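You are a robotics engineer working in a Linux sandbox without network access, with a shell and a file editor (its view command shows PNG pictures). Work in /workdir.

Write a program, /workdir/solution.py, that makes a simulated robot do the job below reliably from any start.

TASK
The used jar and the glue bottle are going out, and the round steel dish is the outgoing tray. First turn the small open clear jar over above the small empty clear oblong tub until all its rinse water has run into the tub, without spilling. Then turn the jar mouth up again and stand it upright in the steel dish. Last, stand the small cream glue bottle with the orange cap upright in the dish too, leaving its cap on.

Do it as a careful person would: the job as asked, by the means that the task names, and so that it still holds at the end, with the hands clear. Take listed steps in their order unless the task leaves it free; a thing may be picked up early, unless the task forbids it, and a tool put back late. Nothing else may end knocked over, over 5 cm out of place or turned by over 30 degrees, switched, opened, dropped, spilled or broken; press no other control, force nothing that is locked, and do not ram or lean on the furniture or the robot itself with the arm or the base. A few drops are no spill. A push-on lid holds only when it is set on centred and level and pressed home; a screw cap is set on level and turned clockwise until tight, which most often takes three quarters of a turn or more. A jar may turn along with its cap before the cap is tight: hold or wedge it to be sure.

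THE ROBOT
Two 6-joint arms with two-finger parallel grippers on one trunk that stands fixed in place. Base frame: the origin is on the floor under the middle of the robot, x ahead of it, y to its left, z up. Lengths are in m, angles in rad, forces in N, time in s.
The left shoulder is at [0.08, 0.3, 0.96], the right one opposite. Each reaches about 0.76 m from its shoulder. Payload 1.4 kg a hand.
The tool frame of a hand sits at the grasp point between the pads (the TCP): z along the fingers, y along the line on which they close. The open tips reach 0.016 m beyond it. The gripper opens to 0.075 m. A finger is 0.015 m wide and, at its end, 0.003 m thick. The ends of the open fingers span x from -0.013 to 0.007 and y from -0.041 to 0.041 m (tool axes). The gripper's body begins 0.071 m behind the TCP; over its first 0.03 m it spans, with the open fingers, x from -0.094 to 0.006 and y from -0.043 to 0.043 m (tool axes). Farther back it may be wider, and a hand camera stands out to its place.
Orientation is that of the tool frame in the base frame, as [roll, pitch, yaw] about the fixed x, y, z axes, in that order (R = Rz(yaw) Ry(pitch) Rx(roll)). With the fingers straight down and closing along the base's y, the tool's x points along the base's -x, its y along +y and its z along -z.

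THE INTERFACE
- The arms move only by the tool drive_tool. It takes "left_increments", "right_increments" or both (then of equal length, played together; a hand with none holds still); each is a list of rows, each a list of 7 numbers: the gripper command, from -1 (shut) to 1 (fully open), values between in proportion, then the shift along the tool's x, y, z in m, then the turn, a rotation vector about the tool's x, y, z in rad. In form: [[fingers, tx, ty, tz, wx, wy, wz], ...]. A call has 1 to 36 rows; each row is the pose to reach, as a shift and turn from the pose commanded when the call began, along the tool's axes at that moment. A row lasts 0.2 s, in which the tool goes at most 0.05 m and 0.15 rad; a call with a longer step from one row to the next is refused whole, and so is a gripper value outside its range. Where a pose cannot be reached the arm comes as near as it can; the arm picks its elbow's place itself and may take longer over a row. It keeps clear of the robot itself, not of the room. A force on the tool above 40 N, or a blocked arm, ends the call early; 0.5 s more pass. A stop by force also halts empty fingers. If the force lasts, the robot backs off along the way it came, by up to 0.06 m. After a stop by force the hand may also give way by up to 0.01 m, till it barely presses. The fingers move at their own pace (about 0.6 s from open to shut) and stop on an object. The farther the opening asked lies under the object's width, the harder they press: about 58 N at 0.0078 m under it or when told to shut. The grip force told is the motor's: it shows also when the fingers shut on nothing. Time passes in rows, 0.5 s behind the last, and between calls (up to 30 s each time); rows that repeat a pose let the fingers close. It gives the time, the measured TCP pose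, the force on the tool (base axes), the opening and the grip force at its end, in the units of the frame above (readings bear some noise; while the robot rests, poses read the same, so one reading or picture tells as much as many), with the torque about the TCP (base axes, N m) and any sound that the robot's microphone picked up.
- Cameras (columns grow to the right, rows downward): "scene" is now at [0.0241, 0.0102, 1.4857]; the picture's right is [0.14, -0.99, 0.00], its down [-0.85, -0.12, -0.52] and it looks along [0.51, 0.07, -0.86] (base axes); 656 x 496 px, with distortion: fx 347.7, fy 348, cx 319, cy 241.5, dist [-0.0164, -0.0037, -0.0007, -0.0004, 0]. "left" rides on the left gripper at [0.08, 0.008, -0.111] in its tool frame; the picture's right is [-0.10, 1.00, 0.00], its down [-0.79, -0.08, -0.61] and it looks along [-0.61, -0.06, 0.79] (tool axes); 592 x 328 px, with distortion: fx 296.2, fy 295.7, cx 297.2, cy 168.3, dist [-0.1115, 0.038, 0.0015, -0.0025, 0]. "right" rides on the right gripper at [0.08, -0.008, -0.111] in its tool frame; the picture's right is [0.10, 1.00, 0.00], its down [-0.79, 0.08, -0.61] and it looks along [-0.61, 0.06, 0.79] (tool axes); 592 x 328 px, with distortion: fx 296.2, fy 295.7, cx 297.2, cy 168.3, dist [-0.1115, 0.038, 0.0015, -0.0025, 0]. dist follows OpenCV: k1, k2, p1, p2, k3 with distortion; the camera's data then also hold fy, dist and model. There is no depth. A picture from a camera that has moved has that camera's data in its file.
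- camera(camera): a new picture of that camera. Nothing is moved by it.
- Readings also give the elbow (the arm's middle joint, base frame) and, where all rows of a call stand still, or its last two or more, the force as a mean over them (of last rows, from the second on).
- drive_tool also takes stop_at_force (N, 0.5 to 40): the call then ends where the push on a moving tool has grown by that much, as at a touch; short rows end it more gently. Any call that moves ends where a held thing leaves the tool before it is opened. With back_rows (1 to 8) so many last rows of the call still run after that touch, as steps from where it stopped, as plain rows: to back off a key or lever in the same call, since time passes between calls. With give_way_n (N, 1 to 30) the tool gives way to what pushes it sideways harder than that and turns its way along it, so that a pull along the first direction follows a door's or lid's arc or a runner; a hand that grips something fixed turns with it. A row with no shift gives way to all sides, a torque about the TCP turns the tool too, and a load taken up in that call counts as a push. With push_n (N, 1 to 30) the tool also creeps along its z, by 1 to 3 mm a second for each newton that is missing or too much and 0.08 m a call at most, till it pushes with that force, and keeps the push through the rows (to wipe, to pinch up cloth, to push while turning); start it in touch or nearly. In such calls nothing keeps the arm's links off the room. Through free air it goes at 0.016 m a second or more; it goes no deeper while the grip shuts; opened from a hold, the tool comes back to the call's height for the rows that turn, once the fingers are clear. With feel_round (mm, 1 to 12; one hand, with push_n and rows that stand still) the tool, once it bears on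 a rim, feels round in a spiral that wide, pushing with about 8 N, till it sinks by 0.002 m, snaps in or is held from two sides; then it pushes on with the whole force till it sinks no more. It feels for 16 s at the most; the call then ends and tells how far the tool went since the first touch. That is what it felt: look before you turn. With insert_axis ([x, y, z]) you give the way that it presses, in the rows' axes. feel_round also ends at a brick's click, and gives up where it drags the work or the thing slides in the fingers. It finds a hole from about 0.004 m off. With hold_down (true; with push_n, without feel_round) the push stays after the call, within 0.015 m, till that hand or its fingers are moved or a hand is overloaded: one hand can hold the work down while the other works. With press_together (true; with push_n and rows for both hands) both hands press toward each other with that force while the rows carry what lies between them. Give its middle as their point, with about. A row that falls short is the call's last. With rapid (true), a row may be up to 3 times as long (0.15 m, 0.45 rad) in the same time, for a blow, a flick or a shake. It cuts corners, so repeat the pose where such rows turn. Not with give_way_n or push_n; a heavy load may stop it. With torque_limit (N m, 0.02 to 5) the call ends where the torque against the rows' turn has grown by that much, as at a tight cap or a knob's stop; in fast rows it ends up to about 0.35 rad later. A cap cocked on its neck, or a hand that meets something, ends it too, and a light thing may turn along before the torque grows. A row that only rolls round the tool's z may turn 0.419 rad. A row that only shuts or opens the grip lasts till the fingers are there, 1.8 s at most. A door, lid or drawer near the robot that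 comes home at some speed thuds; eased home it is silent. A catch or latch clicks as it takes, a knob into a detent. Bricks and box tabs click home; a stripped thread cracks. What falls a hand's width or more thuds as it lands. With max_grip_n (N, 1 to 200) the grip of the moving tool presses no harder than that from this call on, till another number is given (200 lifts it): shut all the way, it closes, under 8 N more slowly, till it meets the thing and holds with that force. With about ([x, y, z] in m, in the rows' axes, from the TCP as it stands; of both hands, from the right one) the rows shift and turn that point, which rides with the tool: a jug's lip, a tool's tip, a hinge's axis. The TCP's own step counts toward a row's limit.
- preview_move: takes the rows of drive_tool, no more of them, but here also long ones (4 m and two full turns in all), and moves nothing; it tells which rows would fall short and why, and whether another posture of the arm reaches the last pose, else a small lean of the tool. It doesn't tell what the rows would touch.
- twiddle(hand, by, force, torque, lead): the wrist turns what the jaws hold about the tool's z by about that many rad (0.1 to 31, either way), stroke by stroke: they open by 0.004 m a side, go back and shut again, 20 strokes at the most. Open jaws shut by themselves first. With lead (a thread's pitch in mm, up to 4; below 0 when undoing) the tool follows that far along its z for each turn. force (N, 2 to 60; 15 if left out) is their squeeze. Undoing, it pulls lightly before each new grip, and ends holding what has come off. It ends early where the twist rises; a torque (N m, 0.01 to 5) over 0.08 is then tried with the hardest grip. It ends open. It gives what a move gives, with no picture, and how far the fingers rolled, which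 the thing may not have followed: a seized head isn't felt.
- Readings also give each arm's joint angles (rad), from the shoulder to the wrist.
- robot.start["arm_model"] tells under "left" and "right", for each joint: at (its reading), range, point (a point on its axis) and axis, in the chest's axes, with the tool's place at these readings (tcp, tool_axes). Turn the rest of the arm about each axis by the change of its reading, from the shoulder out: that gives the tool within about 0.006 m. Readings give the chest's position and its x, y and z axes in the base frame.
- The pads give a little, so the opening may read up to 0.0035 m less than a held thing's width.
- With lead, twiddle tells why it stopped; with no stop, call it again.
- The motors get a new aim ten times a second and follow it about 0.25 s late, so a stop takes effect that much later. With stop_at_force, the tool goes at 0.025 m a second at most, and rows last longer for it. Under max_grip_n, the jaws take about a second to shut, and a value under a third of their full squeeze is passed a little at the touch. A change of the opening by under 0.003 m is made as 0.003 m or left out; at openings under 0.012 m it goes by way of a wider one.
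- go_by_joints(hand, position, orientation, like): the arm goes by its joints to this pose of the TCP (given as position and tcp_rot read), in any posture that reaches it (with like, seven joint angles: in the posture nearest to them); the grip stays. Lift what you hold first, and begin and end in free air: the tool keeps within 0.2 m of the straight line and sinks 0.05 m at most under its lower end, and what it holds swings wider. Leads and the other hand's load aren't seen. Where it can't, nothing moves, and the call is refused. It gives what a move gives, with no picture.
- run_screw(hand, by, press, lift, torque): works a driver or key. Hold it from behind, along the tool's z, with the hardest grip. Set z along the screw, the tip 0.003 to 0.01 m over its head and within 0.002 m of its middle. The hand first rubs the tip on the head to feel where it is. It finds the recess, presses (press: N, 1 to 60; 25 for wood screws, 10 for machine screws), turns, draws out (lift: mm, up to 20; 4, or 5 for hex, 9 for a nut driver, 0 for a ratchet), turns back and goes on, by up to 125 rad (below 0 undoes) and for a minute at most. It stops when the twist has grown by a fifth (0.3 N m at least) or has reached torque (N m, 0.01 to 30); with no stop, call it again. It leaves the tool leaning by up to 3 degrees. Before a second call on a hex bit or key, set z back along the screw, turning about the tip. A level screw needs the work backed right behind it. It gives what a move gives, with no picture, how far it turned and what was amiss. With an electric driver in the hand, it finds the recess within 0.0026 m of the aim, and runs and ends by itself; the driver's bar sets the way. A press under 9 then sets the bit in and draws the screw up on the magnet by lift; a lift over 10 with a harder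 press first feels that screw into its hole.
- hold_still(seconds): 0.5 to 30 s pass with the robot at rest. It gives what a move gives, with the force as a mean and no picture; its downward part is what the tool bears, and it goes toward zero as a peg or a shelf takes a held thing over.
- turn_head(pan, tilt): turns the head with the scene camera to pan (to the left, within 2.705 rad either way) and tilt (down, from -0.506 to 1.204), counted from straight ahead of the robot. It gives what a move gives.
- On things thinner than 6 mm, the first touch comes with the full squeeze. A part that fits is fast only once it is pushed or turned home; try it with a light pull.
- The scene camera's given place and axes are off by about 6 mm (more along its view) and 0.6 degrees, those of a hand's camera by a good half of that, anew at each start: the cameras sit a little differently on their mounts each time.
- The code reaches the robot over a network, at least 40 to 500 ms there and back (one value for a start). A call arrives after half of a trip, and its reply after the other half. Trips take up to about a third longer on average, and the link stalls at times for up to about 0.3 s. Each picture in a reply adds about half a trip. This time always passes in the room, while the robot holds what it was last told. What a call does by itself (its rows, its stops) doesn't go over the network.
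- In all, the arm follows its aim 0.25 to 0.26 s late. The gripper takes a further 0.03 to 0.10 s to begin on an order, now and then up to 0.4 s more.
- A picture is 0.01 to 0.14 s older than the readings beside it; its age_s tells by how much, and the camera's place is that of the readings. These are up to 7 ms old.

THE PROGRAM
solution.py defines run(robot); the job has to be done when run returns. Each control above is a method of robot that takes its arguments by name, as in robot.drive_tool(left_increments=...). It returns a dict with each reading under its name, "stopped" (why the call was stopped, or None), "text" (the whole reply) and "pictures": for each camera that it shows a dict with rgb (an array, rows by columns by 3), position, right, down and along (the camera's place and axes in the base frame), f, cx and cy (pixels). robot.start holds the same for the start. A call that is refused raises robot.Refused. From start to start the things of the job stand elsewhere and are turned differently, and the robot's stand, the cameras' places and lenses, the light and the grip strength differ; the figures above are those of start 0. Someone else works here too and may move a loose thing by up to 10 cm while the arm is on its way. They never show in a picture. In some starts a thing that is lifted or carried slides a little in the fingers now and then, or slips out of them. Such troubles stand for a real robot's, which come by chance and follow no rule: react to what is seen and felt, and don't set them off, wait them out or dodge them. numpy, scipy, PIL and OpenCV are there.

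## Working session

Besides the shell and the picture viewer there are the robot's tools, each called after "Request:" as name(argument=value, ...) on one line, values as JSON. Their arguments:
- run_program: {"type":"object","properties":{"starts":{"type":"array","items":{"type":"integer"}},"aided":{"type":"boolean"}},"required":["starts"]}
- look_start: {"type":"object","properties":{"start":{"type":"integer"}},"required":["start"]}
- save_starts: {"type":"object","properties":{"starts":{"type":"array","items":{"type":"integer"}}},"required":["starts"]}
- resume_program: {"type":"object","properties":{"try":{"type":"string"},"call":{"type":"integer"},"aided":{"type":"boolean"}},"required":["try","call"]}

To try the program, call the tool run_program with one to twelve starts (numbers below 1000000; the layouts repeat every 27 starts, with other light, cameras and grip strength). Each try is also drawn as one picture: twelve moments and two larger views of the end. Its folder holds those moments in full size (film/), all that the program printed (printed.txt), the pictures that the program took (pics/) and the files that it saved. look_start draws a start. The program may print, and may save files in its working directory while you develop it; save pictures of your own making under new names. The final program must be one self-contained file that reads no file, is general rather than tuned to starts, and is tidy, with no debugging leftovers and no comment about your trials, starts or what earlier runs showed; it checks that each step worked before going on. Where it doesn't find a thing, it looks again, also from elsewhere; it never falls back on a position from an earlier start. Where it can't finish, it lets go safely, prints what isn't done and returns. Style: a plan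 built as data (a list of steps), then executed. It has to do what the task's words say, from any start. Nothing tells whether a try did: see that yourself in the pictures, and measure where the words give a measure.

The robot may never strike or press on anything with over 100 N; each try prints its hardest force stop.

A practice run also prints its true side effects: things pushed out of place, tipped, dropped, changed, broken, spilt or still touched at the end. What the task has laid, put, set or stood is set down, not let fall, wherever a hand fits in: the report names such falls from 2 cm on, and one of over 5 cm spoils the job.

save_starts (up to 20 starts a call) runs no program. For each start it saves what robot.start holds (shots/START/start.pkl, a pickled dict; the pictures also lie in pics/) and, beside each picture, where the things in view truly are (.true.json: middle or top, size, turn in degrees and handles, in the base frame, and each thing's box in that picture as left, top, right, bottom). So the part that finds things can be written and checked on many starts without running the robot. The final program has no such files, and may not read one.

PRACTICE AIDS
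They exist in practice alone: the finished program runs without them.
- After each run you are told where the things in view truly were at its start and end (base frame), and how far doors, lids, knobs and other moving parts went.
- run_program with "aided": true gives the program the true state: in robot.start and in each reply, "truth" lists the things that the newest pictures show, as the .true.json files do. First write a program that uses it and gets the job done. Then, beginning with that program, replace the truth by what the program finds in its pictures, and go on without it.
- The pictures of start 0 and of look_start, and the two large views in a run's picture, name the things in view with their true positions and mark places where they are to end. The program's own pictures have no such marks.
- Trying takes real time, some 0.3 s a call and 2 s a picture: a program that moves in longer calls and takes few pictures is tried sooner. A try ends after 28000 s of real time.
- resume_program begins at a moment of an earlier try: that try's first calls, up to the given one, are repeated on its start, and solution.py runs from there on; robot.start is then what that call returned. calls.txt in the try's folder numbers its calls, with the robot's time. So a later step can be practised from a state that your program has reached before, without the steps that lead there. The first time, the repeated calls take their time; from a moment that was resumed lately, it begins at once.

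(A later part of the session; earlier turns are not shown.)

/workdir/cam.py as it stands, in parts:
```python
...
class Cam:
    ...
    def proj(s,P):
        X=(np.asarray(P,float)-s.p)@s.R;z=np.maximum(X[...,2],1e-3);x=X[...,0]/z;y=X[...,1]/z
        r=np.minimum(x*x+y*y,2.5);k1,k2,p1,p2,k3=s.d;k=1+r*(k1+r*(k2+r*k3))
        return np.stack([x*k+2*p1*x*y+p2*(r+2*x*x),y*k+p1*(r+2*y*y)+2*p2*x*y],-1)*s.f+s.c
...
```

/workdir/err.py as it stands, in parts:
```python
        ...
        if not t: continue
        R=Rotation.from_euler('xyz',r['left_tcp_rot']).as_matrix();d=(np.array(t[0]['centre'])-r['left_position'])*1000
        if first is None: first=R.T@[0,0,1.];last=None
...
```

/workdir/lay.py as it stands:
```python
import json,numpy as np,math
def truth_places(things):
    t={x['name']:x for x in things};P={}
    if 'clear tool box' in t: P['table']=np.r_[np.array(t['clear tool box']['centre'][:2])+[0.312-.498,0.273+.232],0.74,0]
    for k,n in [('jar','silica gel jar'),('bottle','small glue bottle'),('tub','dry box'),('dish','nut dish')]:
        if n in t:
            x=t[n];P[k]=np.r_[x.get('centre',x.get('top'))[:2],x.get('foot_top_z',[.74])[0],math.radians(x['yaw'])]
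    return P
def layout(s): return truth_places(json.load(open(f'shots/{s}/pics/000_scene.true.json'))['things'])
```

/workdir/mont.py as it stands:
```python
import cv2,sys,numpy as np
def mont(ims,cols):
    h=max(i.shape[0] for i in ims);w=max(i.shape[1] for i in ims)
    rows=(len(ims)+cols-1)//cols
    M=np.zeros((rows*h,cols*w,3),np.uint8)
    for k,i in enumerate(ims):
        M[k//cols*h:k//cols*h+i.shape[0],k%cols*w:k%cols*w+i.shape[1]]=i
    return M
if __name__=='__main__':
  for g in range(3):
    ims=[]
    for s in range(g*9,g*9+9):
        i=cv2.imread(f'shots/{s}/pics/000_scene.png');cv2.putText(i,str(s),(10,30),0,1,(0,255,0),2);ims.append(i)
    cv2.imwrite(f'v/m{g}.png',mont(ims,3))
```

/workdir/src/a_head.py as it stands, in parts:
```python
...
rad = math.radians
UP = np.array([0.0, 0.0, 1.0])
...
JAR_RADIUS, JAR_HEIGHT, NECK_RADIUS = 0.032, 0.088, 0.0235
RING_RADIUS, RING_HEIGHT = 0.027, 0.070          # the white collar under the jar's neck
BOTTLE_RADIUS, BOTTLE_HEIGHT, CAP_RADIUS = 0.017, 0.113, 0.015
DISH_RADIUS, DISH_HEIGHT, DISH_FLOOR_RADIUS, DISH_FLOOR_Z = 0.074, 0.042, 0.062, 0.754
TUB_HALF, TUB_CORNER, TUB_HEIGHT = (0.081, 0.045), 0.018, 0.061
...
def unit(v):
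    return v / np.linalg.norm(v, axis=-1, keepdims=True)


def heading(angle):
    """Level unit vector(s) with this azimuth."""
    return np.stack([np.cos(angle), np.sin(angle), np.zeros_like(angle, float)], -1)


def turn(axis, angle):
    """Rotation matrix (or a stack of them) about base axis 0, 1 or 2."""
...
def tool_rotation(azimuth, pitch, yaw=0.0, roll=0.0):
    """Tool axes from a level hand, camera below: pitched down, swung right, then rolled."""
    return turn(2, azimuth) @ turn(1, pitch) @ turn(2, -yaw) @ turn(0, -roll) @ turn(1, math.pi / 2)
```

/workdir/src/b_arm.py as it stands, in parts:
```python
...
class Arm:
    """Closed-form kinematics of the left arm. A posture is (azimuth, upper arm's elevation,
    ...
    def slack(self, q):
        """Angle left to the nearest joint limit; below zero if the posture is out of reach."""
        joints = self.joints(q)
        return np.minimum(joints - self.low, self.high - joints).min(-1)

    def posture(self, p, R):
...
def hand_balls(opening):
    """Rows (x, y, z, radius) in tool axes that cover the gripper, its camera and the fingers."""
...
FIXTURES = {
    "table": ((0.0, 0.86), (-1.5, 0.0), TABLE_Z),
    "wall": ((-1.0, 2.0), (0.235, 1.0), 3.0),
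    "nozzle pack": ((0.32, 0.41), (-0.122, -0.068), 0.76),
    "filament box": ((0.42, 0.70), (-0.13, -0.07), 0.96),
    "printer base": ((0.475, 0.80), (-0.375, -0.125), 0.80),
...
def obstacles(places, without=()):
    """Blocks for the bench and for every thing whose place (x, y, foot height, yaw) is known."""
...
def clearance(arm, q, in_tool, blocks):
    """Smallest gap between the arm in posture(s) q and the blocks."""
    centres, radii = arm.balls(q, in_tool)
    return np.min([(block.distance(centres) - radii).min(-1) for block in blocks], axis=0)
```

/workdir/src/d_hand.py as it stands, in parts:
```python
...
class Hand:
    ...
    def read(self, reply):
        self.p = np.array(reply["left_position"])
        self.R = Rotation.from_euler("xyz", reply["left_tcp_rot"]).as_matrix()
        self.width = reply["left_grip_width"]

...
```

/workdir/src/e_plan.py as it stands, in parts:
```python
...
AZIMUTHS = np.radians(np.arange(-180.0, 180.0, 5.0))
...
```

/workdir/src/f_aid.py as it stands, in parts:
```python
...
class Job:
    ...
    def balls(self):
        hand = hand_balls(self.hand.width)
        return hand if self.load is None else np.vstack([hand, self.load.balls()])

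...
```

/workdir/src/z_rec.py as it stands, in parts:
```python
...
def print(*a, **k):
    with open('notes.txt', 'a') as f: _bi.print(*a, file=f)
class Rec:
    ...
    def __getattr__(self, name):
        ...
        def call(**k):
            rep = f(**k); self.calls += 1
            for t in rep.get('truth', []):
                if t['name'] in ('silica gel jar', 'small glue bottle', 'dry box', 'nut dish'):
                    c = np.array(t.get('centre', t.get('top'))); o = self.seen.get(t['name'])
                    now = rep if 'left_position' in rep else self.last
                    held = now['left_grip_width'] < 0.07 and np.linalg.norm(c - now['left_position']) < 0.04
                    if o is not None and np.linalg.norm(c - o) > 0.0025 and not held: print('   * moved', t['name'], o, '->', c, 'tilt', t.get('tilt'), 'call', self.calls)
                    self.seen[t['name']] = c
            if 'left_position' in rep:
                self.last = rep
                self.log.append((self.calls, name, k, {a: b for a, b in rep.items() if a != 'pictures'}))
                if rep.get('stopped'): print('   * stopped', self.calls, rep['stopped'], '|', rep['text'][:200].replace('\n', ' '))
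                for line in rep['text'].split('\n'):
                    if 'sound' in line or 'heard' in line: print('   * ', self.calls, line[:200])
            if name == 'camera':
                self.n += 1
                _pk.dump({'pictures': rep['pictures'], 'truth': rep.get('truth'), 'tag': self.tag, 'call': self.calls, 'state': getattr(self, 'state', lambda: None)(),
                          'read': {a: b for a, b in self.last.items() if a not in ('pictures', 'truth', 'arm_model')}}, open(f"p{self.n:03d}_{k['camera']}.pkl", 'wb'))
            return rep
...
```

```bash
cd /workdir; cat > t3.py <<'E'
exec(''.join(open(f'src/{f}.py').read() for f in ['a_head','b_arm','e_plan']))
import pickle,glob,time,sys
from lay import *
np.set_printoptions(precision=3,suppress=True,linewidth=220)
st=pickle.load(open('shots/4/start.pkl','rb'));arm=Arm(st)
D=np.degrees
def names(P,w):
    n=['chest']+list(FIXTURES)
    for k in P:
        if k in w or k=='table': continue
        n+= [k,k] if k=='jar' else [k]
    return n
def best(p,pitch,opening,P,w,az=AZIMUTHS):
    bl=obstacles(P,w);nm=names(P,w);keep=[i for i,n in enumerate(nm) if n!='table']
    R=tool_rotation(az,pitch);lo,hi=arm.posture(p,R),arm.posture(p+.08*UP,R)
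    sl=np.minimum(arm.slack(lo),arm.slack(hi))
    G=np.array([np.minimum(clearance(arm,lo,hand_balls(opening),[bl[i]]),clearance(arm,hi,hand_balls(opening),[bl[i]])) for i in keep])
    g=np.where(sl>rad(4),G.min(0),-1);k=g.argmax()
    return f'{g[k]*1000:3.0f} {nm[keep[G[:,k].argmin()]][:6]:6s} az{D(az[k]):4.0f} s{D(sl[k]):2.0f}'
for s in range(27):
    P=layout(s);o=f'{s:2d}'
    for t,h in ((120,.034),(125,.036)):
        o+=f' |{t} '+best(P['jar'][:3]+UP*h,rad(t),.075,P,['jar'],AZIMUTHS[36:])
        o+=' dish '+best(np.r_[P['dish'][:2],.754+h],rad(t),.075,P,['jar','dish'],AZIMUTHS[36:])
    o+=' |-dish '+best(np.r_[P['dish'][:2],.754+h],rad(120),.075,P,['jar','dish'],AZIMUTHS[:36])
    print(o)
E
python3 t3.py
```

```text
 0 |120  32 bottle az  65 s 8 dish  72 tub    az  85 s 5 |125  32 bottle az  65 s 4 dish  74 tub    az  85 s 5 |-dish  20 tool b az-160 s 5
 1 |120  49 bottle az  60 s 4 dish  33 bottle az  85 s 5 |125  47 bottle az  65 s 6 dish  33 bottle az  85 s 5 |-dish   4 tool b az-160 s 8
 2 |120  25 nozzle az  95 s18 dish  -4 bottle az  45 s 9 |125  26 nozzle az  95 s19 dish  -4 bottle az  45 s 6 |-dish  29 tool b az-165 s 8
 3 |120  48 bottle az  75 s11 dish  17 bottle az  40 s 7 |125  47 bottle az  75 s 8 dish  11 bottle az  45 s10 |-dish  49 tool b az-165 s 7
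 4 |120  43 nozzle az 100 s16 dish  64 bottle az  65 s32 |125  43 nozzle az 100 s16 dish  62 bottle az  65 s34 |-dish  46 tool b az-165 s 4
 5 |120  79 bottle az  50 s 5 dish  11 tub    az  60 s29 |125  78 bottle az  60 s 8 dish  11 tub    az  60 s28 |-dish  25 tool b az-165 s 5
 6 |120  32 nozzle az 105 s 8 dish  55 bottle az  70 s13 |125  32 nozzle az  90 s23 dish  53 tub    az  65 s20 |-dish  14 tool b az-170 s 5
 7 |120  61 bottle az  25 s 5 dish  66 bottle az  65 s21 |125  54 bottle az  35 s 5 dish  66 bottle az  65 s23 |-dish  15 tool b az-170 s10
 8 |120  50 nozzle az  85 s31 dish  25 bottle az  45 s16 |125  49 bottle az  85 s32 dish  23 bottle az  45 s15 |-dish  10 tool b az-175 s 4
 9 |120  71 nozzle az  95 s19 dish  57 tub    az  70 s 6 |125  71 nozzle az  95 s20 dish  57 tub    az  70 s 7 |-dish  17 tool b az-175 s 8
10 |120  37 nozzle az 115 s 4 dish  12 bottle az  25 s 7 |125  37 nozzle az 115 s 5 dish   4 bottle az  30 s 7 |-dish  23 tool b az-170 s 9
11 |120  38 bottle az  45 s 4 dish  59 bottle az  60 s30 |125  36 bottle az  50 s 4 dish  59 bottle az  60 s30 |-dish  51 tool b az-165 s 8
12 |120  35 nozzle az  95 s24 dish  18 bottle az  30 s 6 |125  35 nozzle az  95 s25 dish  14 bottle az  35 s 5 |-dish  57 bottle az-150 s18
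13 |120  49 nozzle az 100 s11 dish  41 bottle az  70 s20 |125  49 nozzle az 100 s12 dish  41 bottle az  70 s21 |-dish  32 tool b az-155 s 9
14 |120   7 nozzle az  95 s19 dish  41 tub    az  85 s 5 |125   9 nozzle az 100 s14 dish  42 tub    az  85 s 5 |-dish  34 tool b az-160 s 9
15 |120  52 nozzle az 100 s16 dish  39 tub    az  85 s 7 |125  52 nozzle az 100 s16 dish  39 tub    az  85 s 7 |-dish   9 tool b az-160 s 7
16 |120  69 bottle az 110 s 6 dish  29 tub    az  75 s 9 |125  69 bottle az 110 s 7 dish  29 tub    az  75 s 9 |-dish   9 tool b az-170 s 7
17 |120  11 nozzle az  95 s16 dish  39 bottle az  75 s 7 |125  12 nozzle az 105 s 5 dish  39 bottle az  75 s 7 |-dish  17 tool b az-170 s 6
18 |120  13 nozzle az  95 s19 dish  23 bottle az  45 s10 |125  14 nozzle az 100 s13 dish  23 bottle az  45 s 8 |-dish  21 tool b az-170 s 6
19 |120  56 bottle az  40 s 6 dish  36 tub    az  45 s25 |125  52 bottle az  45 s 4 dish  36 tub    az  45 s23 |-dish  23 chest  az-170 s 9
20 |120  88 bottle az  70 s10 dish  27 bottle az  50 s18 |125  89 bottle az  70 s 6 dish  26 bottle az  50 s17 |-dish  17 tool b az-170 s 8
21 |120  42 nozzle az 110 s 6 dish  20 bottle az  35 s 9 |125  42 nozzle az 110 s 6 dish  19 bottle az  35 s 5 |-dish  26 tool b az-175 s 4
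22 |120  34 bottle az  85 s13 dish  55 tub    az  80 s 5 |125  34 bottle az  85 s14 dish  55 tub    az  80 s 6 |-dish  -5 tool b az-160 s10
23 |120  73 nozzle az 105 s10 dish  24 tub    az  40 s12 |125  74 bottle az 110 s 4 dish  24 tub    az  40 s 9 |-dish  20 tool b az-170 s 8
24 |120  27 bottle az  80 s 8 dish  51 bottle az  65 s26 |125  29 bottle az  80 s 5 dish  43 bottle az  60 s31 |-dish  50 tool b az-165 s 8
25 |120  69 nozzle az  70 s29 dish  49 tub    az  75 s 9 |125  68 bottle az  75 s33 dish  49 tub    az  75 s 9 |-dish   5 tool b az-165 s10
26 |120  96 nozzle az  90 s34 dish  25 tub    az  80 s10 |125  97 nozzle az  90 s37 dish  33 tub    az  85 s 4 |-dish  11 tool b az-165 s 5
```

```bash
cd /workdir; cat > sheet2.py <<'E'
import sys,glob,pickle
from cam import *
from mont import mont
def load(runs,tags,cam='left'):
    out=[]
    for run in runs:
        for f in sorted(glob.glob(f'{run}/p[0-9]*_{cam}.pkl')):
            r=pickle.load(open(f,'rb'));r['file']=f
            if tags is None or r.get('tag') in tags: out.append(r)
    return out
if __name__=='__main__':
    ims=[];sc=float(sys.argv[3]);cols=int(sys.argv[4])
    for run in sum([sorted(glob.glob('runs/'+g)) for g in sys.argv[1].split(',')],[]):
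        rs=load([run],None,sys.argv[5] if len(sys.argv)>5 else 'left')
        for tag in sys.argv[2].split(','):
            x=[r for r in rs if r['tag']==tag]
            if not x: ims.append(np.zeros((10,10,3),np.uint8));continue
            n,p=list(x[-1]['pictures'].items())[0];im=p['rgb']
            if n=='scene': im=cv2.resize(im[110:330,150:547],(592,328),interpolation=cv2.INTER_CUBIC)
            im=cv2.resize(cv2.convertScaleAbs(im[...,::-1],alpha=1.3),None,fx=sc,fy=sc,interpolation=cv2.INTER_AREA)
            cv2.putText(im,x[-1]['file'][9:].replace('.pkl','')+' '+tag,(5,14),0,.45,(0,255,0),1);ims.append(im)
    cv2.imwrite('v/a.png',mont(ims,cols))
E
python3 sheet2.py 010_start3,010_start6,010_start7,010_start8 "bottle 0.1,bottle 0,bottle dish 0.1,bottle dish 0.012" 0.75 4
```

```text
(no output)
```

View /workdir/v/a.png

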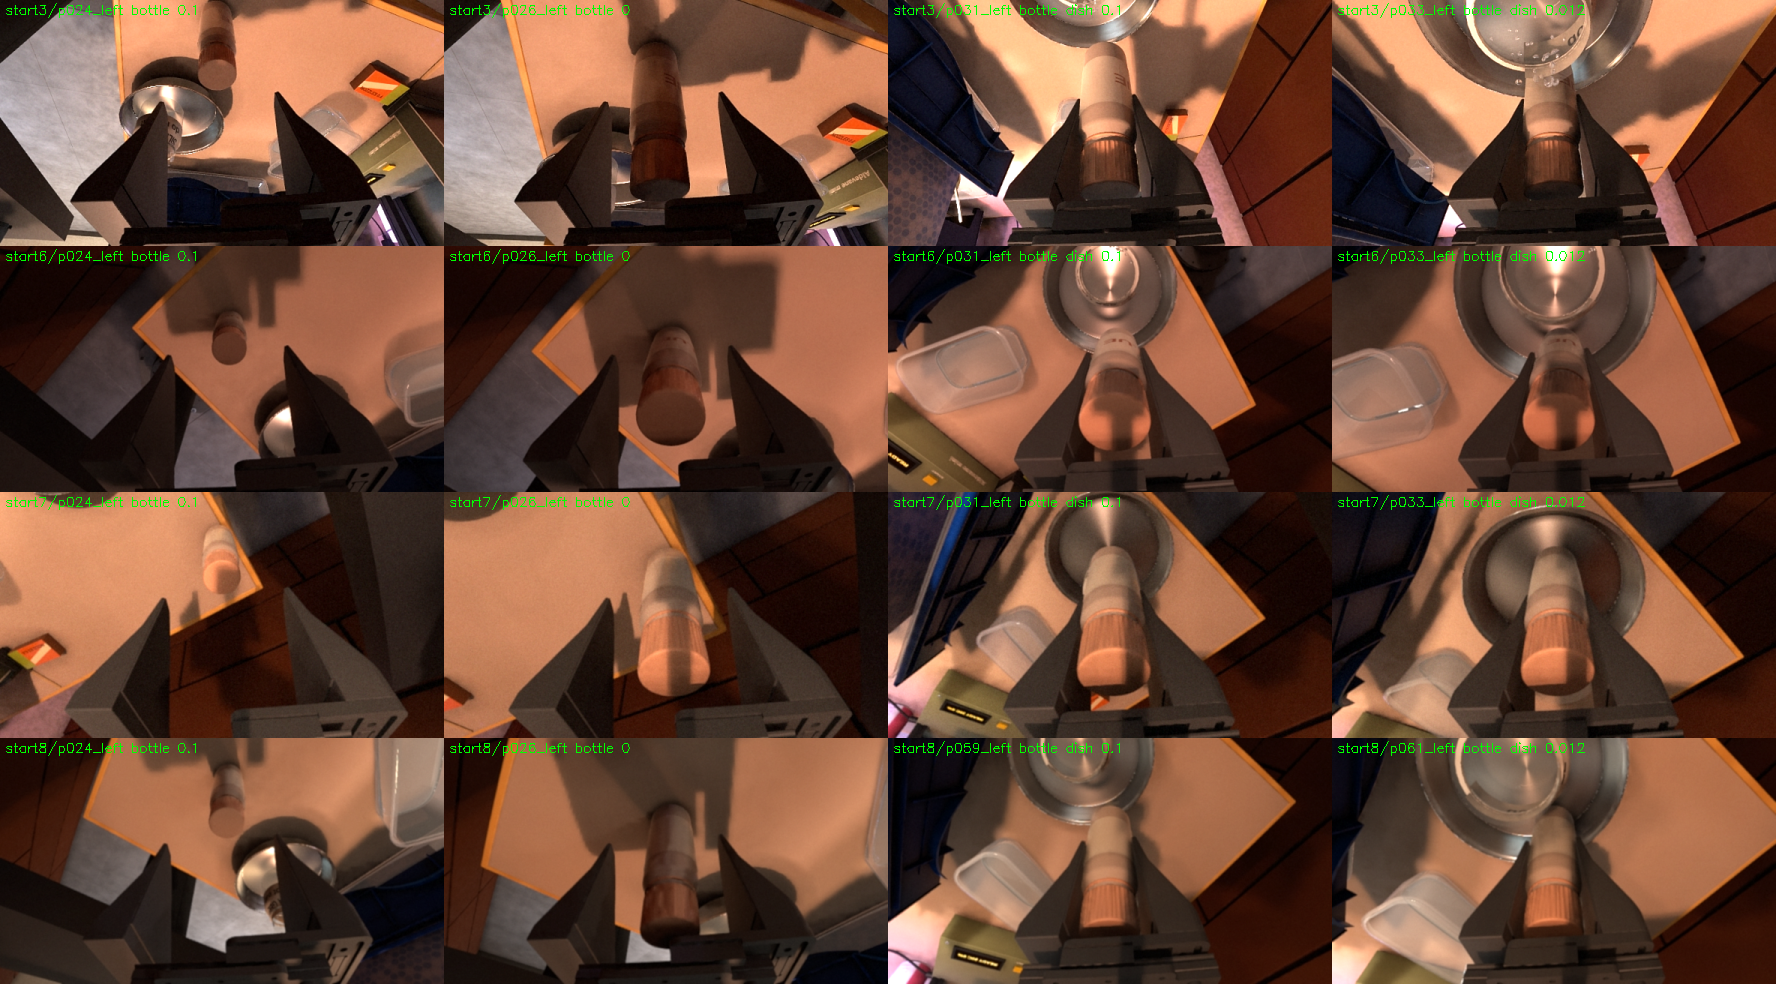

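```bash
cd /workdir; cat > cues.py <<'E'
import sys
from sheet2 import *
def cue_imgs(im,s=1.0):
    f=cv2.GaussianBlur(im.astype(np.float32),(0,0),s);L=np.log(f+4)
    w=L[...,0]-L[...,2];g=L[...,1]-(L[...,0]+L[...,2])/2;lum=np.log(f.mean(2)+4)
    return w,g,lum
if __name__=='__main__':
    ims=[]
    for spec in sys.argv[1:]:
        run,tag,*c=spec.split(':');c=c[0] if c else 'left'
        r=load(glob.glob('runs/'+run),[tag],c)[-1];im=r['pictures'][c]['rgb']
        if c=='scene': im=im[130:330,170:530]
        w,g,lum=cue_imgs(im)
        cm=lambda x,a,b:cv2.applyColorMap(np.clip((x-a)/(b-a)*255,0,255).astype(np.uint8),cv2.COLORMAP_TURBO)
        m=np.median(w)
        ims+=[cv2.resize(x,(592,328),interpolation=cv2.INTER_CUBIC) for x in (cv2.convertScaleAbs(im[...,::-1],alpha=1.3),cm(w,m-.6,m+.6),cm(g,np.median(g)-.2,np.median(g)+.2))]
    cv2.imwrite('v/a.png',mont(ims,3))
E
python3 cues.py "010_start6:bottle 0.1" "010_start6:bottle 0" "010_start8:bottle 0.1" "010_start6:bottle dish 0.1" "010_start7:pre-pour"
```

```text
(no output)
```

View /workdir/v/a.png

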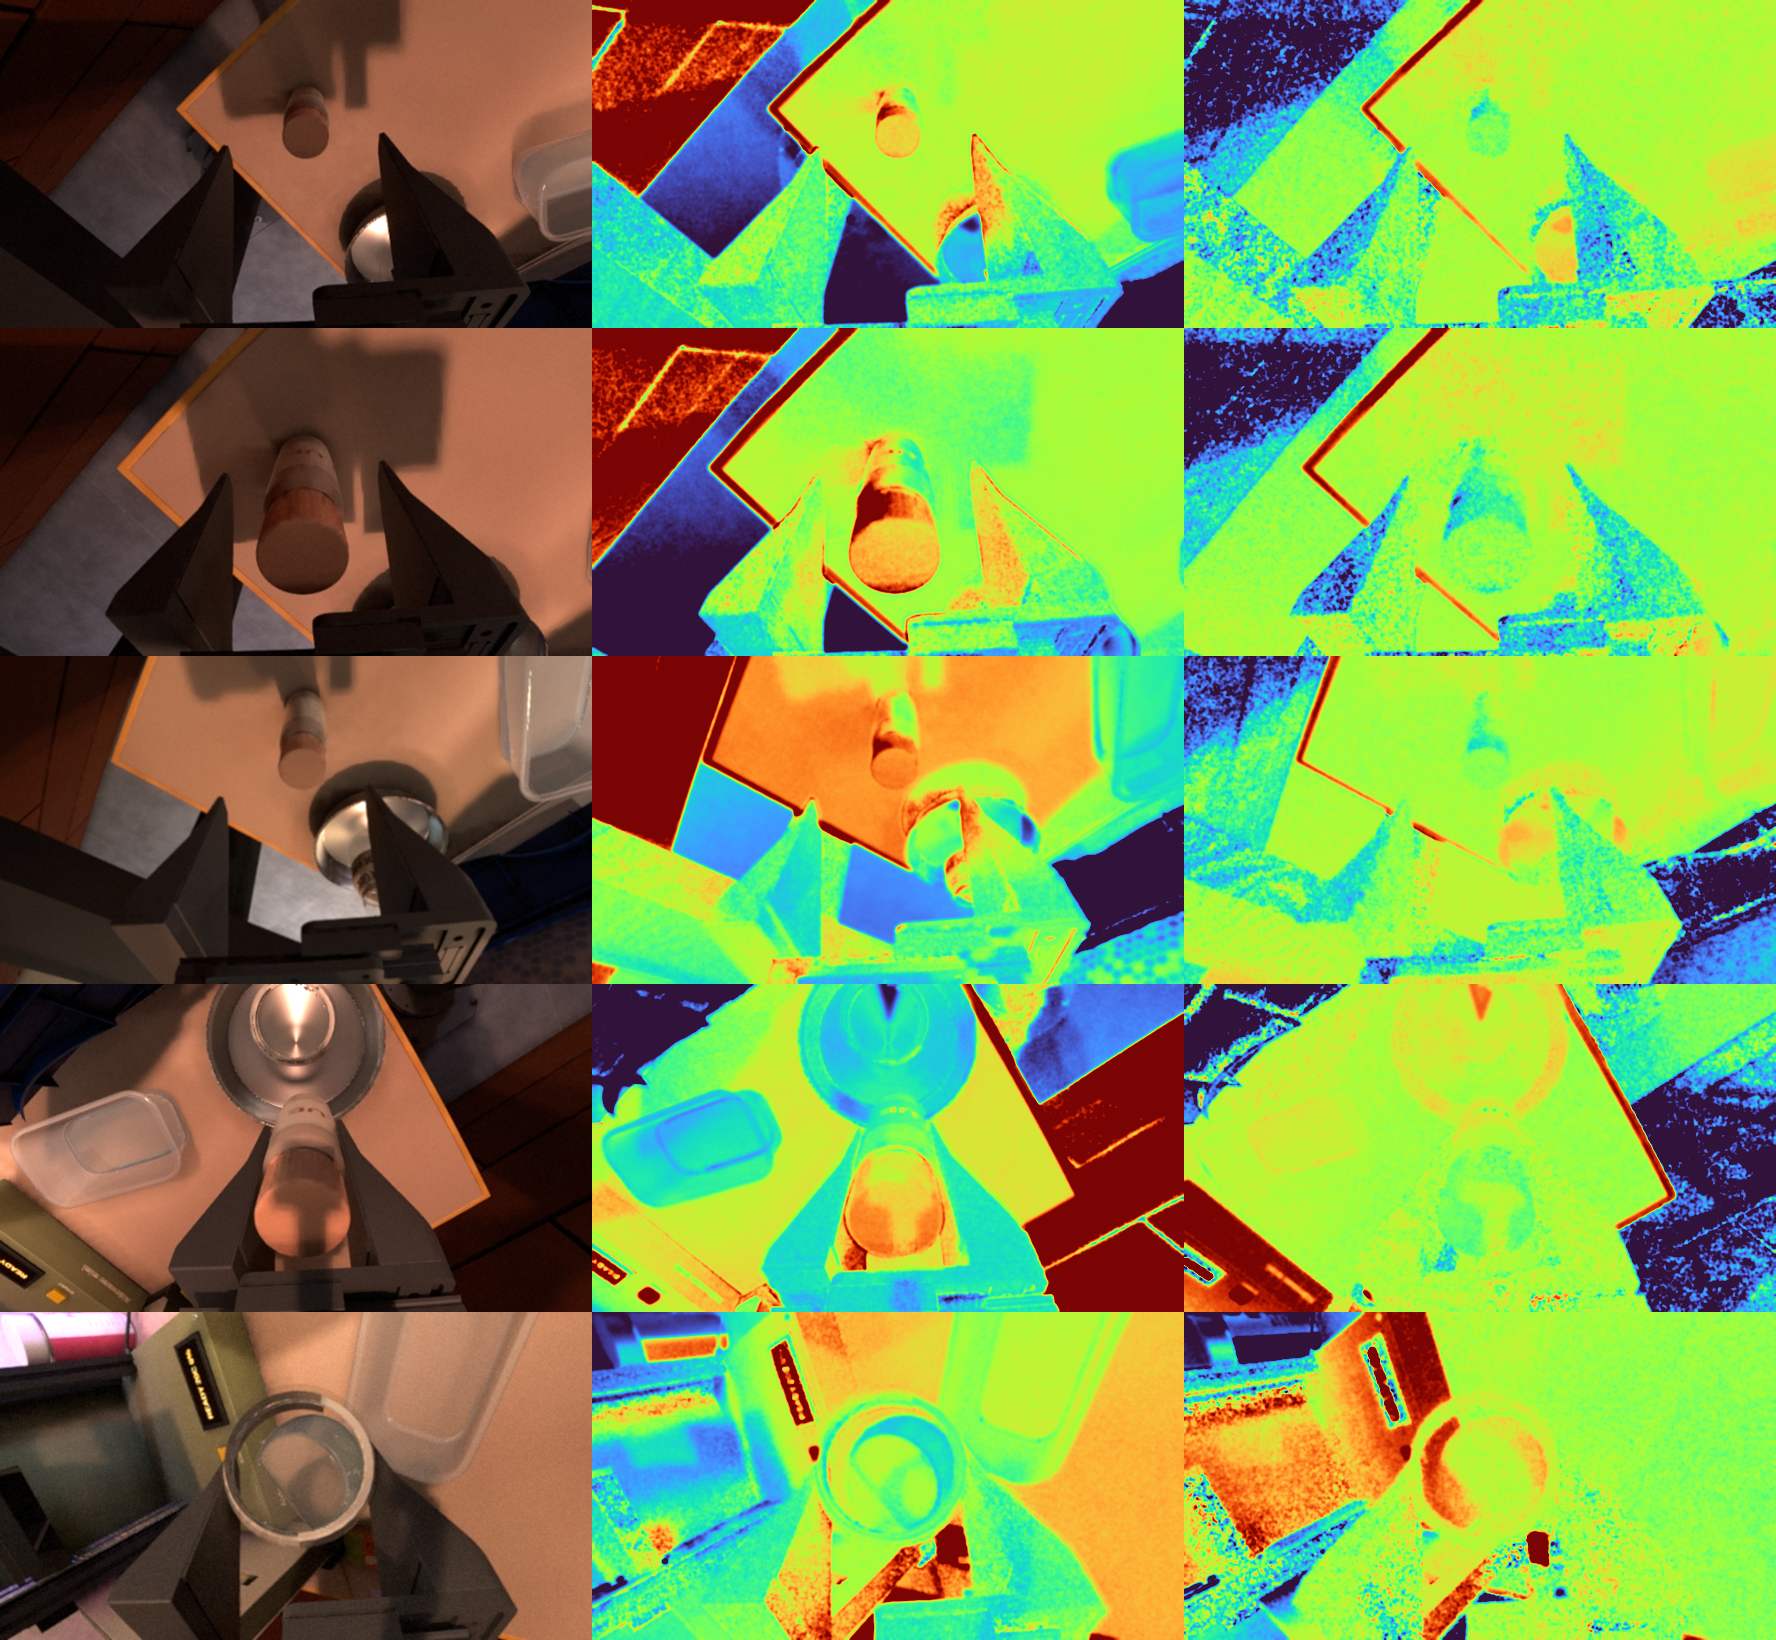

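```bash
cd /workdir; cat > cues2.py <<'E'
from cues import *
ims=[]
for s in (3,5,8,11):
    r=load([f'runs/010_start{s}'],['survey'],'scene')[0];c=Cam(r['pictures']['scene']);u=c.proj([.47,.08,.76]).astype(int)
    im=c.img[u[1]-70:u[1]+70,u[0]-90:u[0]+90];w,g,lum=cue_imgs(im,.7)
    f=np.log(cv2.GaussianBlur(im.astype(np.float32),(0,0),.7)+4);red=f[...,0]-f[...,1]
    cm=lambda x,a:cv2.applyColorMap(np.clip((x-np.median(x[40:100,50:130])+a)/(2*a)*255,0,255).astype(np.uint8),cv2.COLORMAP_TURBO)
    ims+=[cv2.resize(x,None,fx=3.2,fy=3.2,interpolation=cv2.INTER_CUBIC) for x in (cv2.convertScaleAbs(im[...,::-1],alpha=1.2),cm(w,.5),cm(red,.3))]
cv2.imwrite('v/a.png',mont(ims,3))
E
python3 cues2.py
```

```text
(no output)
```

View /workdir/v/a.png

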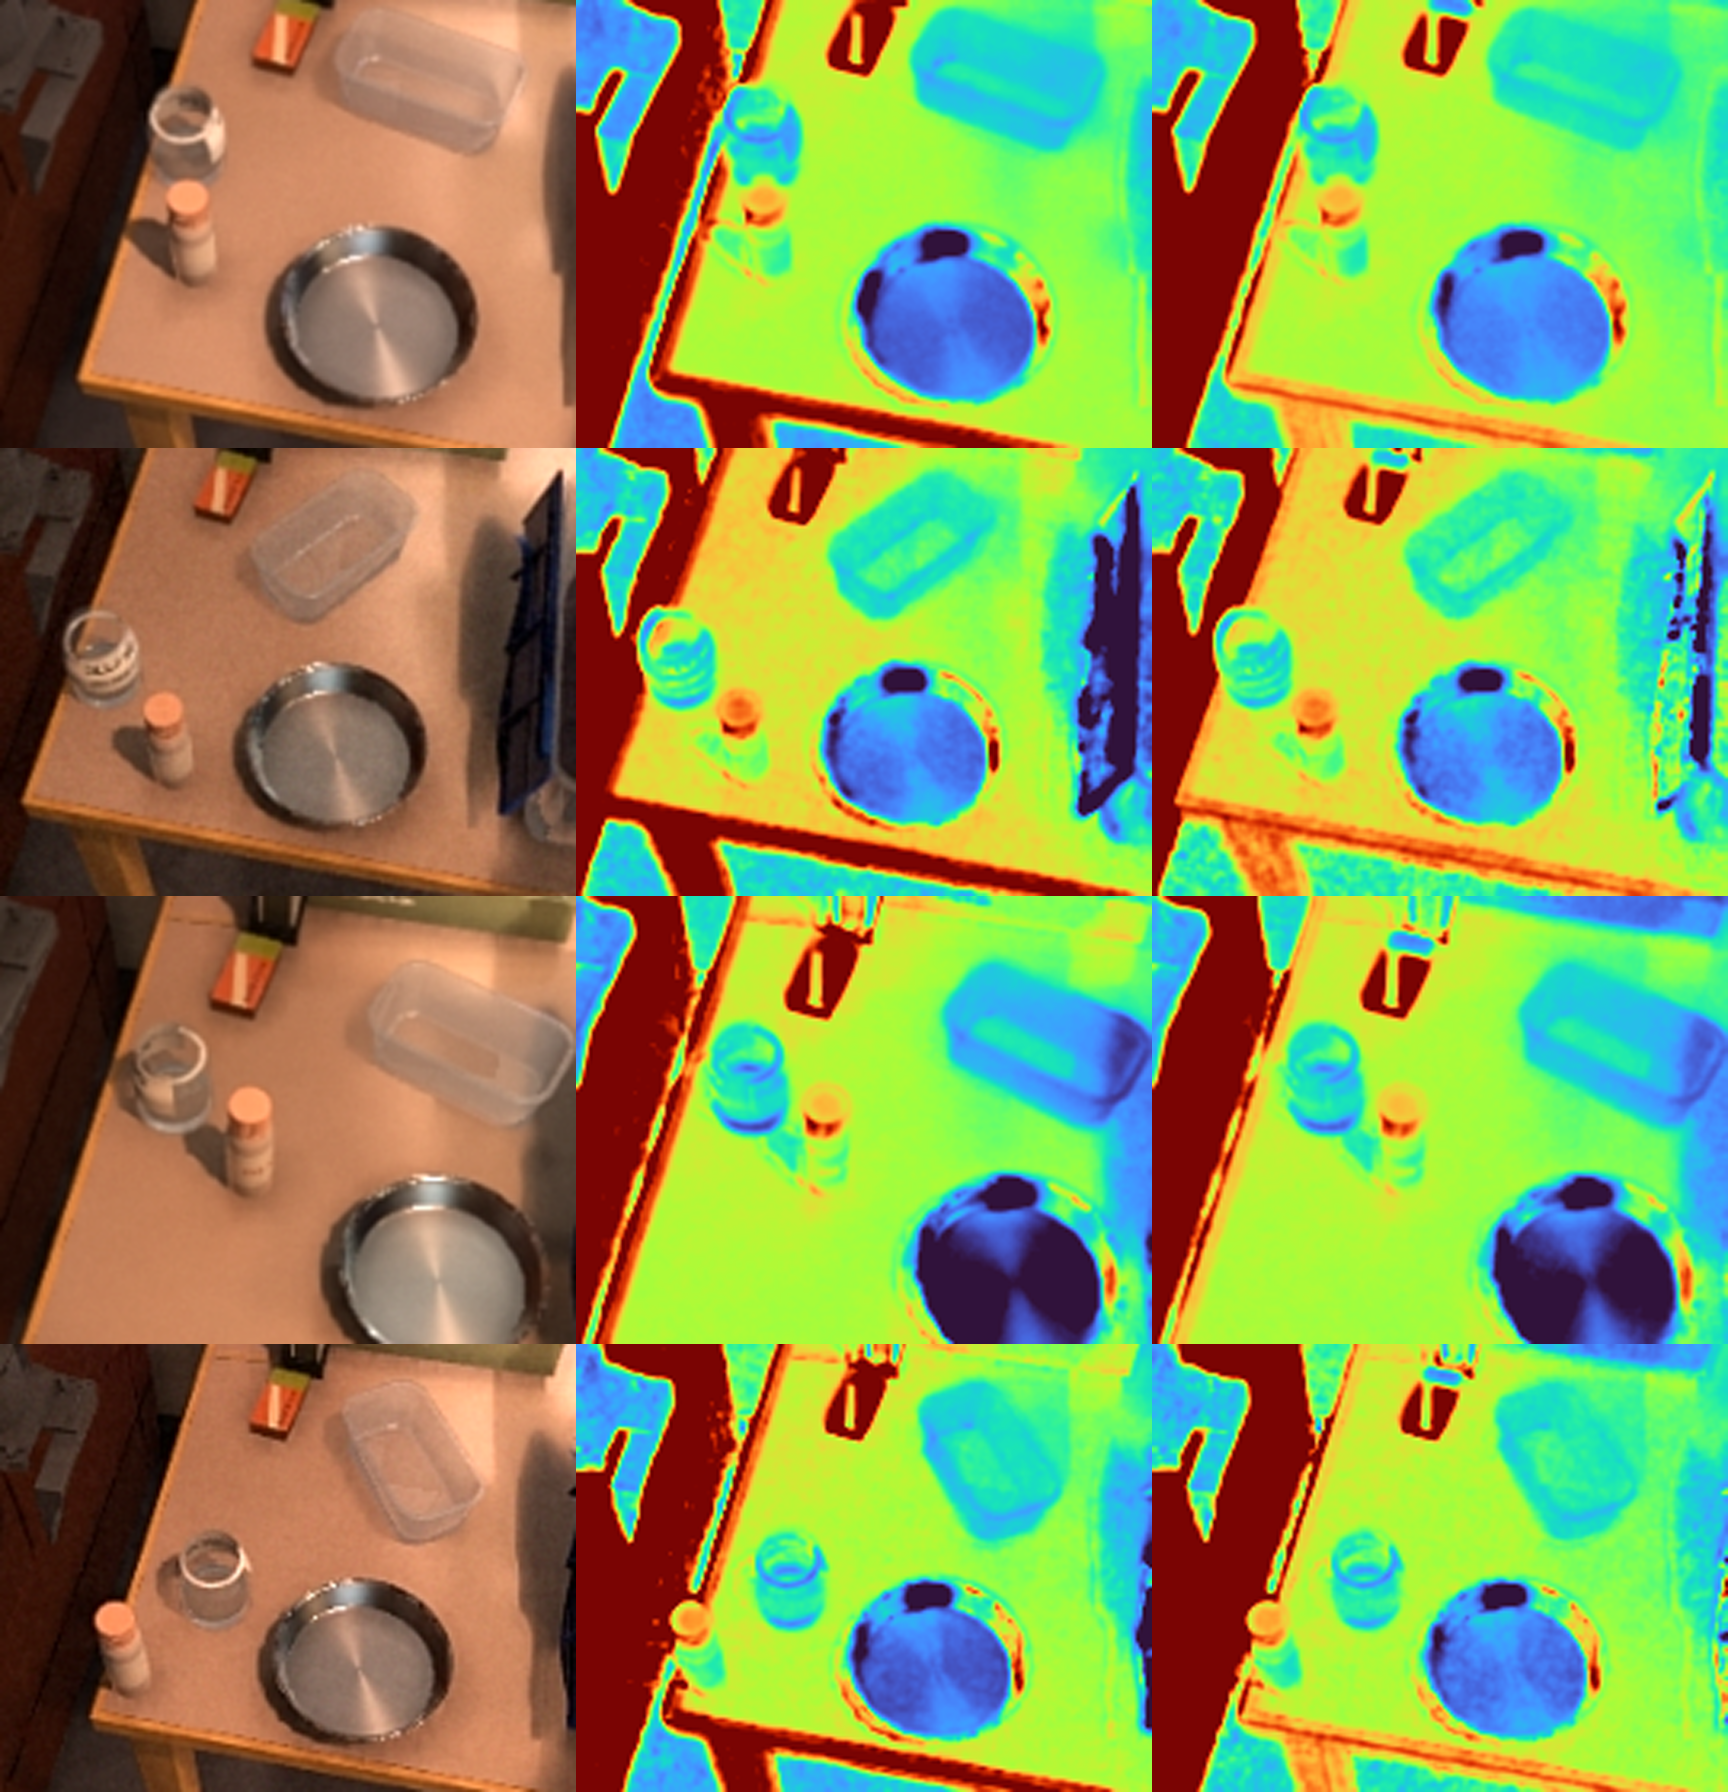

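```bash
cd /workdir; cat > src/c_see.py <<'E'
# ---------------------------------------------------------------------------- seeing

class View:
    """A picture as two cues, log brightness and log red over blue, with its camera."""

    def __init__(self, picture):
        self.p = np.array(picture["position"], float)
        self.R = Rotation.from_matrix(np.c_[picture["right"], picture["down"], picture["along"]]).as_matrix()
        self.focal = np.array([picture["f"], picture.get("fy", picture["f"])])
        self.centre = np.array([picture["cx"], picture["cy"]])
        self.dist = picture.get("dist", np.zeros(5))
        rgb = cv2.GaussianBlur(picture["rgb"].astype(np.float32), (0, 0), 0.8) + 6
        self.cues = np.dstack([np.log(rgb.mean(2)), np.log(rgb[..., 0] / rgb[..., 2])])

    def project(self, points):
        local = ((points - self.p) @ self.R).astype(np.float32)
        depth = np.maximum(local[..., 2], 1e-3)
        x, y = local[..., 0] / depth, local[..., 1] / depth
        k1, k2, p1, p2, k3 = map(float, self.dist)
        square = np.minimum(x * x + y * y, 2.5)
        bulge = 1 + square * (k1 + square * (k2 + square * k3))
        bent = [x * bulge + 2 * p1 * x * y + p2 * (square + 2 * x * x),
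                y * bulge + 2 * p2 * x * y + p1 * (square + 2 * y * y)]
        return (np.stack(bent, -1) * self.focal + self.centre).astype(np.float32)

    def hide(self, balls):
        """Blank out the hull of these balls (rows of x, y, z, radius)."""
        angles = np.linspace(0, 2 * math.pi, 12, endpoint=False)
        rims = balls[:, None, :3] + balls[:, None, 3:] * (heading(angles) @ self.R.T)
        hull = cv2.convexHull(np.clip(self.project(rims), -3000, 3000).reshape(-1, 2).round().astype(np.int32))
        cv2.fillConvexPoly(self.cues, hull, (math.nan, math.nan))

    def sample(self, points):
        """Cues at points (poses by points by 3); not a number where they are out of sight."""
        return cv2.remap(self.cues, self.project(points), None, cv2.INTER_LINEAR, borderValue=(math.nan, math.nan))


def soft(x):
    return x / (1 + np.abs(x))


def cooler(inside, outside, *_):
    return soft((outside - inside)[..., 1] / 0.06)


def warmer(inside, outside, *_):
    return soft((inside - outside)[..., 1] / 0.06)


def darker(inside, outside, *_):
    return soft((outside - inside)[..., 0] / 0.2)


def lighter(inside, outside, *_):
    return soft((inside - outside)[..., 0] / 0.15)


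def change(a, b):
    return soft(np.linalg.norm((a - b) / np.float32([0.15, 0.12]), axis=-1))


def sharp(inside, outside, before, after, _):
    return change(inside, outside) - change(before, after)


def pale_line(inside, outside, before, after, middle):
    return np.minimum(cooler(middle, inside) + lighter(middle, inside), cooler(middle, outside) + lighter(middle, outside)) / 2


def hoop(height, half, corner=None, count=32):
    """Points round a level circle or rounded rectangle, and their outward normals."""
    half = np.broadcast_to(half, 2)
    corner = half[0] if corner is None else corner
    normals = heading(np.linspace(0, 2 * math.pi, 720) + 1e-4)
    points = normals * corner + np.sign(normals) * np.r_[half - corner, 0] + UP * height
    along = np.r_[0, np.cumsum(np.linalg.norm(np.diff(points, axis=0), axis=1))]
    at = (np.arange(count) + 0.5) / count * along[-1]
    points, normals = ([np.interp(at, along, column) for column in part.T] for part in (points, normals))
    return np.transpose(points), unit(np.transpose(normals))


def line(start, end, normal, count=20):
    return np.linspace(start, end, count), np.tile(normal, (count, 1))


@dataclass
class Edge:
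    """A line by which a thing shows, and the test for it. With a second, lower hoop it is the
    outline of the wall between the two; ends says how much its upper end, its sides and its lower end count."""
    test: callable
    upper: tuple
    lower: tuple = None
    ends: tuple = (1, 1, 1)
    weight: float = 1.0

    def seen_from(self, eye):
        """Points, outward normals and weights, for eyes given in the thing's axes."""
        (points, normals), count = self.upper, len(self.upper[0])
        if self.lower is None:
            return points, normals, np.full((len(eye), count), self.weight / count)
        lower = self.lower[0]
        facing = np.cross(np.cross(UP, normals), points - lower)
        front = eye @ facing.T > (facing * points).sum(1)
        points_out = [np.where(front[..., None], lower, points)]
        normals_out, weights = [np.where(front[..., None], self.lower[1], normals)], [np.where(front, self.ends[2], self.ends[0])]
        turning = front.astype(int) - np.roll(front, 1, 1)
        steps = np.linspace(0.1, 0.9, 5)[:, None]
        for k in (turning.argmax(1), turning.argmin(1)):
            points_out.append(lower[k, None] + steps * (points - lower)[k, None])
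            normals_out.append(np.broadcast_to(normals[k, None], points_out[-1].shape))
            weights.append(np.repeat(front.any(1)[:, None] * self.ends[1], len(steps), 1))
        weights = np.hstack(weights)
        return np.hstack(points_out), np.hstack(normals_out), self.weight * weights / np.maximum(weights.sum(1, keepdims=True), 1e-6)


def axes_of(poses):
    """A pose is the middle of the foot, the yaw, and a lean about the base's x and y."""
    return turn(0, poses[..., 4]) @ turn(1, poses[..., 5]) @ turn(2, poses[..., 3])


def match(view, edges, poses, pixels):
    """For each pose, how well the picture shows the edges there, and what share of them is in sight."""
    R, feet = axes_of(poses), poses[:, None, :3]
    eye = ((view.p - feet) @ R)[:, 0]
    total = seen = 0
    for edge in edges:
        points, normals, weights = edge.seen_from(eye)
        points, normals = feet + points @ np.swapaxes(R, 1, 2), normals @ np.swapaxes(R, 1, 2)
        step = pixels / view.focal[0] * ((points - view.p) @ view.R[:, 2:])
        across, along = step * normals, step * np.cross(R[:, None, :, 2], normals)
        offsets = (-across, across, -along, along, 0) if edge.test in (sharp, pale_line) else (-across, across)
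        values = edge.test(*(view.sample(points + offset) for offset in offsets))
        total, seen = total + np.nansum(values * weights, 1), seen + (np.isfinite(values) * weights).sum(1)
    whole = sum(edge.weight for edge in edges)
    return total / np.maximum(np.sqrt(seen * whole), 0.5 * whole), seen / whole


def locate(view, edges, guess, spread, free, pixels=2.5):
    """The pose that fits best: a grid over guess +- spread, whose best spots are then refined by
    sampling, with free as the first scatter of each number. Gives the pose and its score."""
    rng = np.random.default_rng(0)
    counts = [1 + 2 * math.ceil(s / (f + 1e-9)) for s, f in zip(spread, free)]
    grid = guess + np.stack(np.meshgrid(*[np.linspace(-s, s, n) for s, n in zip(spread, counts)]), -1).reshape(-1, 6)
    scores = np.concatenate([match(view, edges, part, pixels)[0] for part in np.array_split(grid, len(grid) // 2000 + 1)])
    found = []
    for _ in range(3):
        pose, scatter = grid[scores.argmax()], np.diag(free)
        scores[(np.abs(grid - pose) <= 2.5 * np.array(free)).all(1)] = -1
        for width in np.geomspace(pixels, 1.2, 7):
            poses = pose + rng.normal(size=(160, len(scatter))) @ scatter
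            lean = ((poses - guess)[:, 4:] ** 2).sum(1)
            best = poses[np.argsort(2 * lean - match(view, edges, poses, width)[0])[:24]]
            scatter = np.vstack([(best - pose) * 0.2, np.diag(free) * 0.04])
            pose = best.mean(0)
        found.append((match(view, edges, pose[None], 1.5)[0][0], pose))
    score, pose = max(found, key=lambda pair: pair[0])
    return pose, score


TUB_RIM, TUB_FOOT = hoop(TUB_HEIGHT - 0.002, TUB_HALF, TUB_CORNER, 48), hoop(0.002, (0.069, 0.034), 0.012, 48)
FROM_AFAR = {
    "table": [Edge(cooler, line((0.02, -0.007, 0), (0.5, -0.007, 0), (0, 1, 0))),
              Edge(lighter, line((0.02, 0, 0), (0.5, 0, 0), (0, 1, 0))),
              Edge(cooler, line((0.007, -0.02, 0), (0.007, -0.4, 0), (-1, 0, 0)), weight=2)],
    "dish": [Edge(sharp, hoop(DISH_HEIGHT, DISH_RADIUS)), Edge(darker, hoop(DISH_HEIGHT, DISH_RADIUS)),
             Edge(cooler, hoop(DISH_HEIGHT, DISH_RADIUS)), Edge(lighter, hoop(0.003, 0.058))],
    "tub": [Edge(cooler, TUB_RIM, TUB_FOOT)],
    "jar": [Edge(cooler, hoop(0.053, JAR_RADIUS), hoop(0.003, JAR_RADIUS), (0, 1, 1)),
            Edge(cooler, hoop(RING_HEIGHT, RING_RADIUS + 0.001), hoop(0.06, RING_RADIUS + 0.001), (1, 0, 0), 0.5),
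            Edge(pale_line, hoop(RING_HEIGHT, RING_RADIUS - 0.0018), weight=1.5)],
    "bottle": [Edge(warmer, hoop(BOTTLE_HEIGHT, CAP_RADIUS), hoop(0.091, CAP_RADIUS), (1, 0.5, 1)),
               Edge(lighter, hoop(BOTTLE_HEIGHT, CAP_RADIUS)),
               Edge(sharp, hoop(0.08, BOTTLE_RADIUS), hoop(0.002, BOTTLE_RADIUS), (0, 2, 1))],
}


E
cat > t4.py <<'E'
exec(''.join(open(f'src/{f}.py').read() for f in ['a_head','b_arm','c_see']))
import pickle,glob,time,sys
from lay import *
np.set_printoptions(precision=3,suppress=True,linewidth=220)
def one(s):
    st=pickle.load(open(f'shots/{s}/start.pkl','rb'));v=View(st['pictures']['scene']);P=layout(s);out={}
    for n in names:
        t0=time.time()
        if n=='table': g=np.r_[.31,.25,.74,0,0,0];sp=(.13,.13,0,0,0,0)
        else: g=np.r_[P['table'][:2]+(.21,-.19),.74,0,0,0];sp=(.2,.19,0,rad(85) if n=='tub' else 0,0,0)
        fr=(.006,.006,0,rad(9) if n=='tub' else 0,0,0) if n!='bottle' else (.004,.004,0,0,0,0)
        if n=='tub': fr=(.008,.008,0,rad(10),0,0)
        pose,sc=locate(v,FROM_AFAR[n],g,sp,fr)
        # runner up: hide the found thing
        v2=View(st['pictures']['scene'])
        if n!='table':
            r={'jar':.03,'bottle':.018,'tub':.05,'dish':.06}[n];h={'jar':.07,'bottle':.1,'tub':.03,'dish':.02}[n]
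            v2.hide(np.array([[*pose[:3]+UP*.01,r],[*pose[:3]+UP*h,r]]));p2,s2=locate(v2,FROM_AFAR[n],g,sp,fr)
        else: s2=0
        out[n]=(*(pose[:2]-P[n][:2])*1000,(np.degrees(pose[3]-P[n][3])+90)%180-90 if n=='tub' else 0,sc,s2,(time.time()-t0)/2)
    return out
if __name__=='__main__':
    from multiprocessing import Pool
    names=sys.argv[2].split(',');S=range(*map(int,sys.argv[1].split(':')))
    cv2.setNumThreads(1)
    res=Pool(2).map(one,S)
    for n in names:
        A=np.array([r[n] for r in res]);e=np.hypot(A[:,0],A[:,1])
        print(n,'mean',A[:,:3].mean(0),'sd',A[:,:3].std(0),'score',np.percentile(A[:,3],[0,5,50,100]),'false',np.percentile(A[:,4],[50,95,100]),'t',A[:,5].mean().round(2))
        for s,a in zip(S,A):
            if np.hypot(a[0],a[1])>25 or abs(a[2])>8 or a[3]<a[4]+.05: print('   ',s,a)
E
export OMP_NUM_THREADS=1 OPENBLAS_NUM_THREADS=1; time python3 t4.py 0:40 table,dish,tub,jar,bottle
```

```text
table mean [-4.687  3.843  0.   ] sd [5.645 7.34  0.   ] score [0.777 0.793 0.837 0.863] false [0. 0. 0.] t 0.03
dish mean [-4.306  4.811  0.   ] sd [6.201 7.567 0.   ] score [0.369 0.384 0.414 0.475] false [0.348 0.371 0.375] t 0.19
    12 [1.491 6.936 0.    0.401 0.359 0.177]
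    29 [-20.225   5.838   0.      0.408   0.36    0.195]
tub mean [-3.607  6.058  2.322] sd [24.923 37.111 13.278] score [0.557 0.591 0.638 0.704] false [0.57  0.602 0.613] t 0.77
    6 [ 4.084 -0.485 -0.429  0.637  0.602  0.75 ]
    16 [-152.531  233.473   85.04     0.566    0.602    0.753]
    35 [ 1.077 -3.962  0.207  0.611  0.572  0.834]
    37 [11.51   2.037  2.539  0.625  0.613  0.815]
    39 [-11.093  11.548   0.771   0.601   0.559   0.811]
jar mean [1.141 0.578 0.   ] sd [6.535 6.775 0.   ] score [0.355 0.376 0.457 0.529] false [0.196 0.276 0.29 ] t 0.2
bottle mean [ 46.276 -24.645   0.   ] sd [96.593 61.869  0.   ] score [0.349 0.35  0.496 0.553] false [0.373 0.394 0.406] t 0.38
    0 [-0.552 -7.958  0.     0.35   0.341  0.356]
    4 [ 226.576 -101.628    0.       0.349    0.338    0.374]
    11 [ 2.054 -2.705  0.     0.35   0.348  0.379]
    12 [5.859 0.383 0.    0.402 0.354 0.411]
    14 [270.093 -62.053   0.      0.409   0.389   0.372]
    15 [282.735 -95.965   0.      0.382   0.322   0.398]
    22 [222.752 -93.228   0.      0.398   0.392   0.373]
    24 [168.325 -94.665   0.      0.385   0.382   0.399]
    25 [289.429 -77.778   0.      0.37    0.341   0.357]
    27 [ 202.634 -344.095    0.       0.359    0.334    0.39 ]
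    31 [ 224.925 -103.551    0.       0.39     0.353    0.36 ]
    36 [-1.678  5.113  0.     0.395  0.394  0.366]
    38 [-3.544 -2.017  0.     0.39   0.348  0.389]
    39 [-14.285   6.273   0.      0.397   0.364   0.366]
real	1m4.364s
user	1m45.372s
sys	0m20.086s
```

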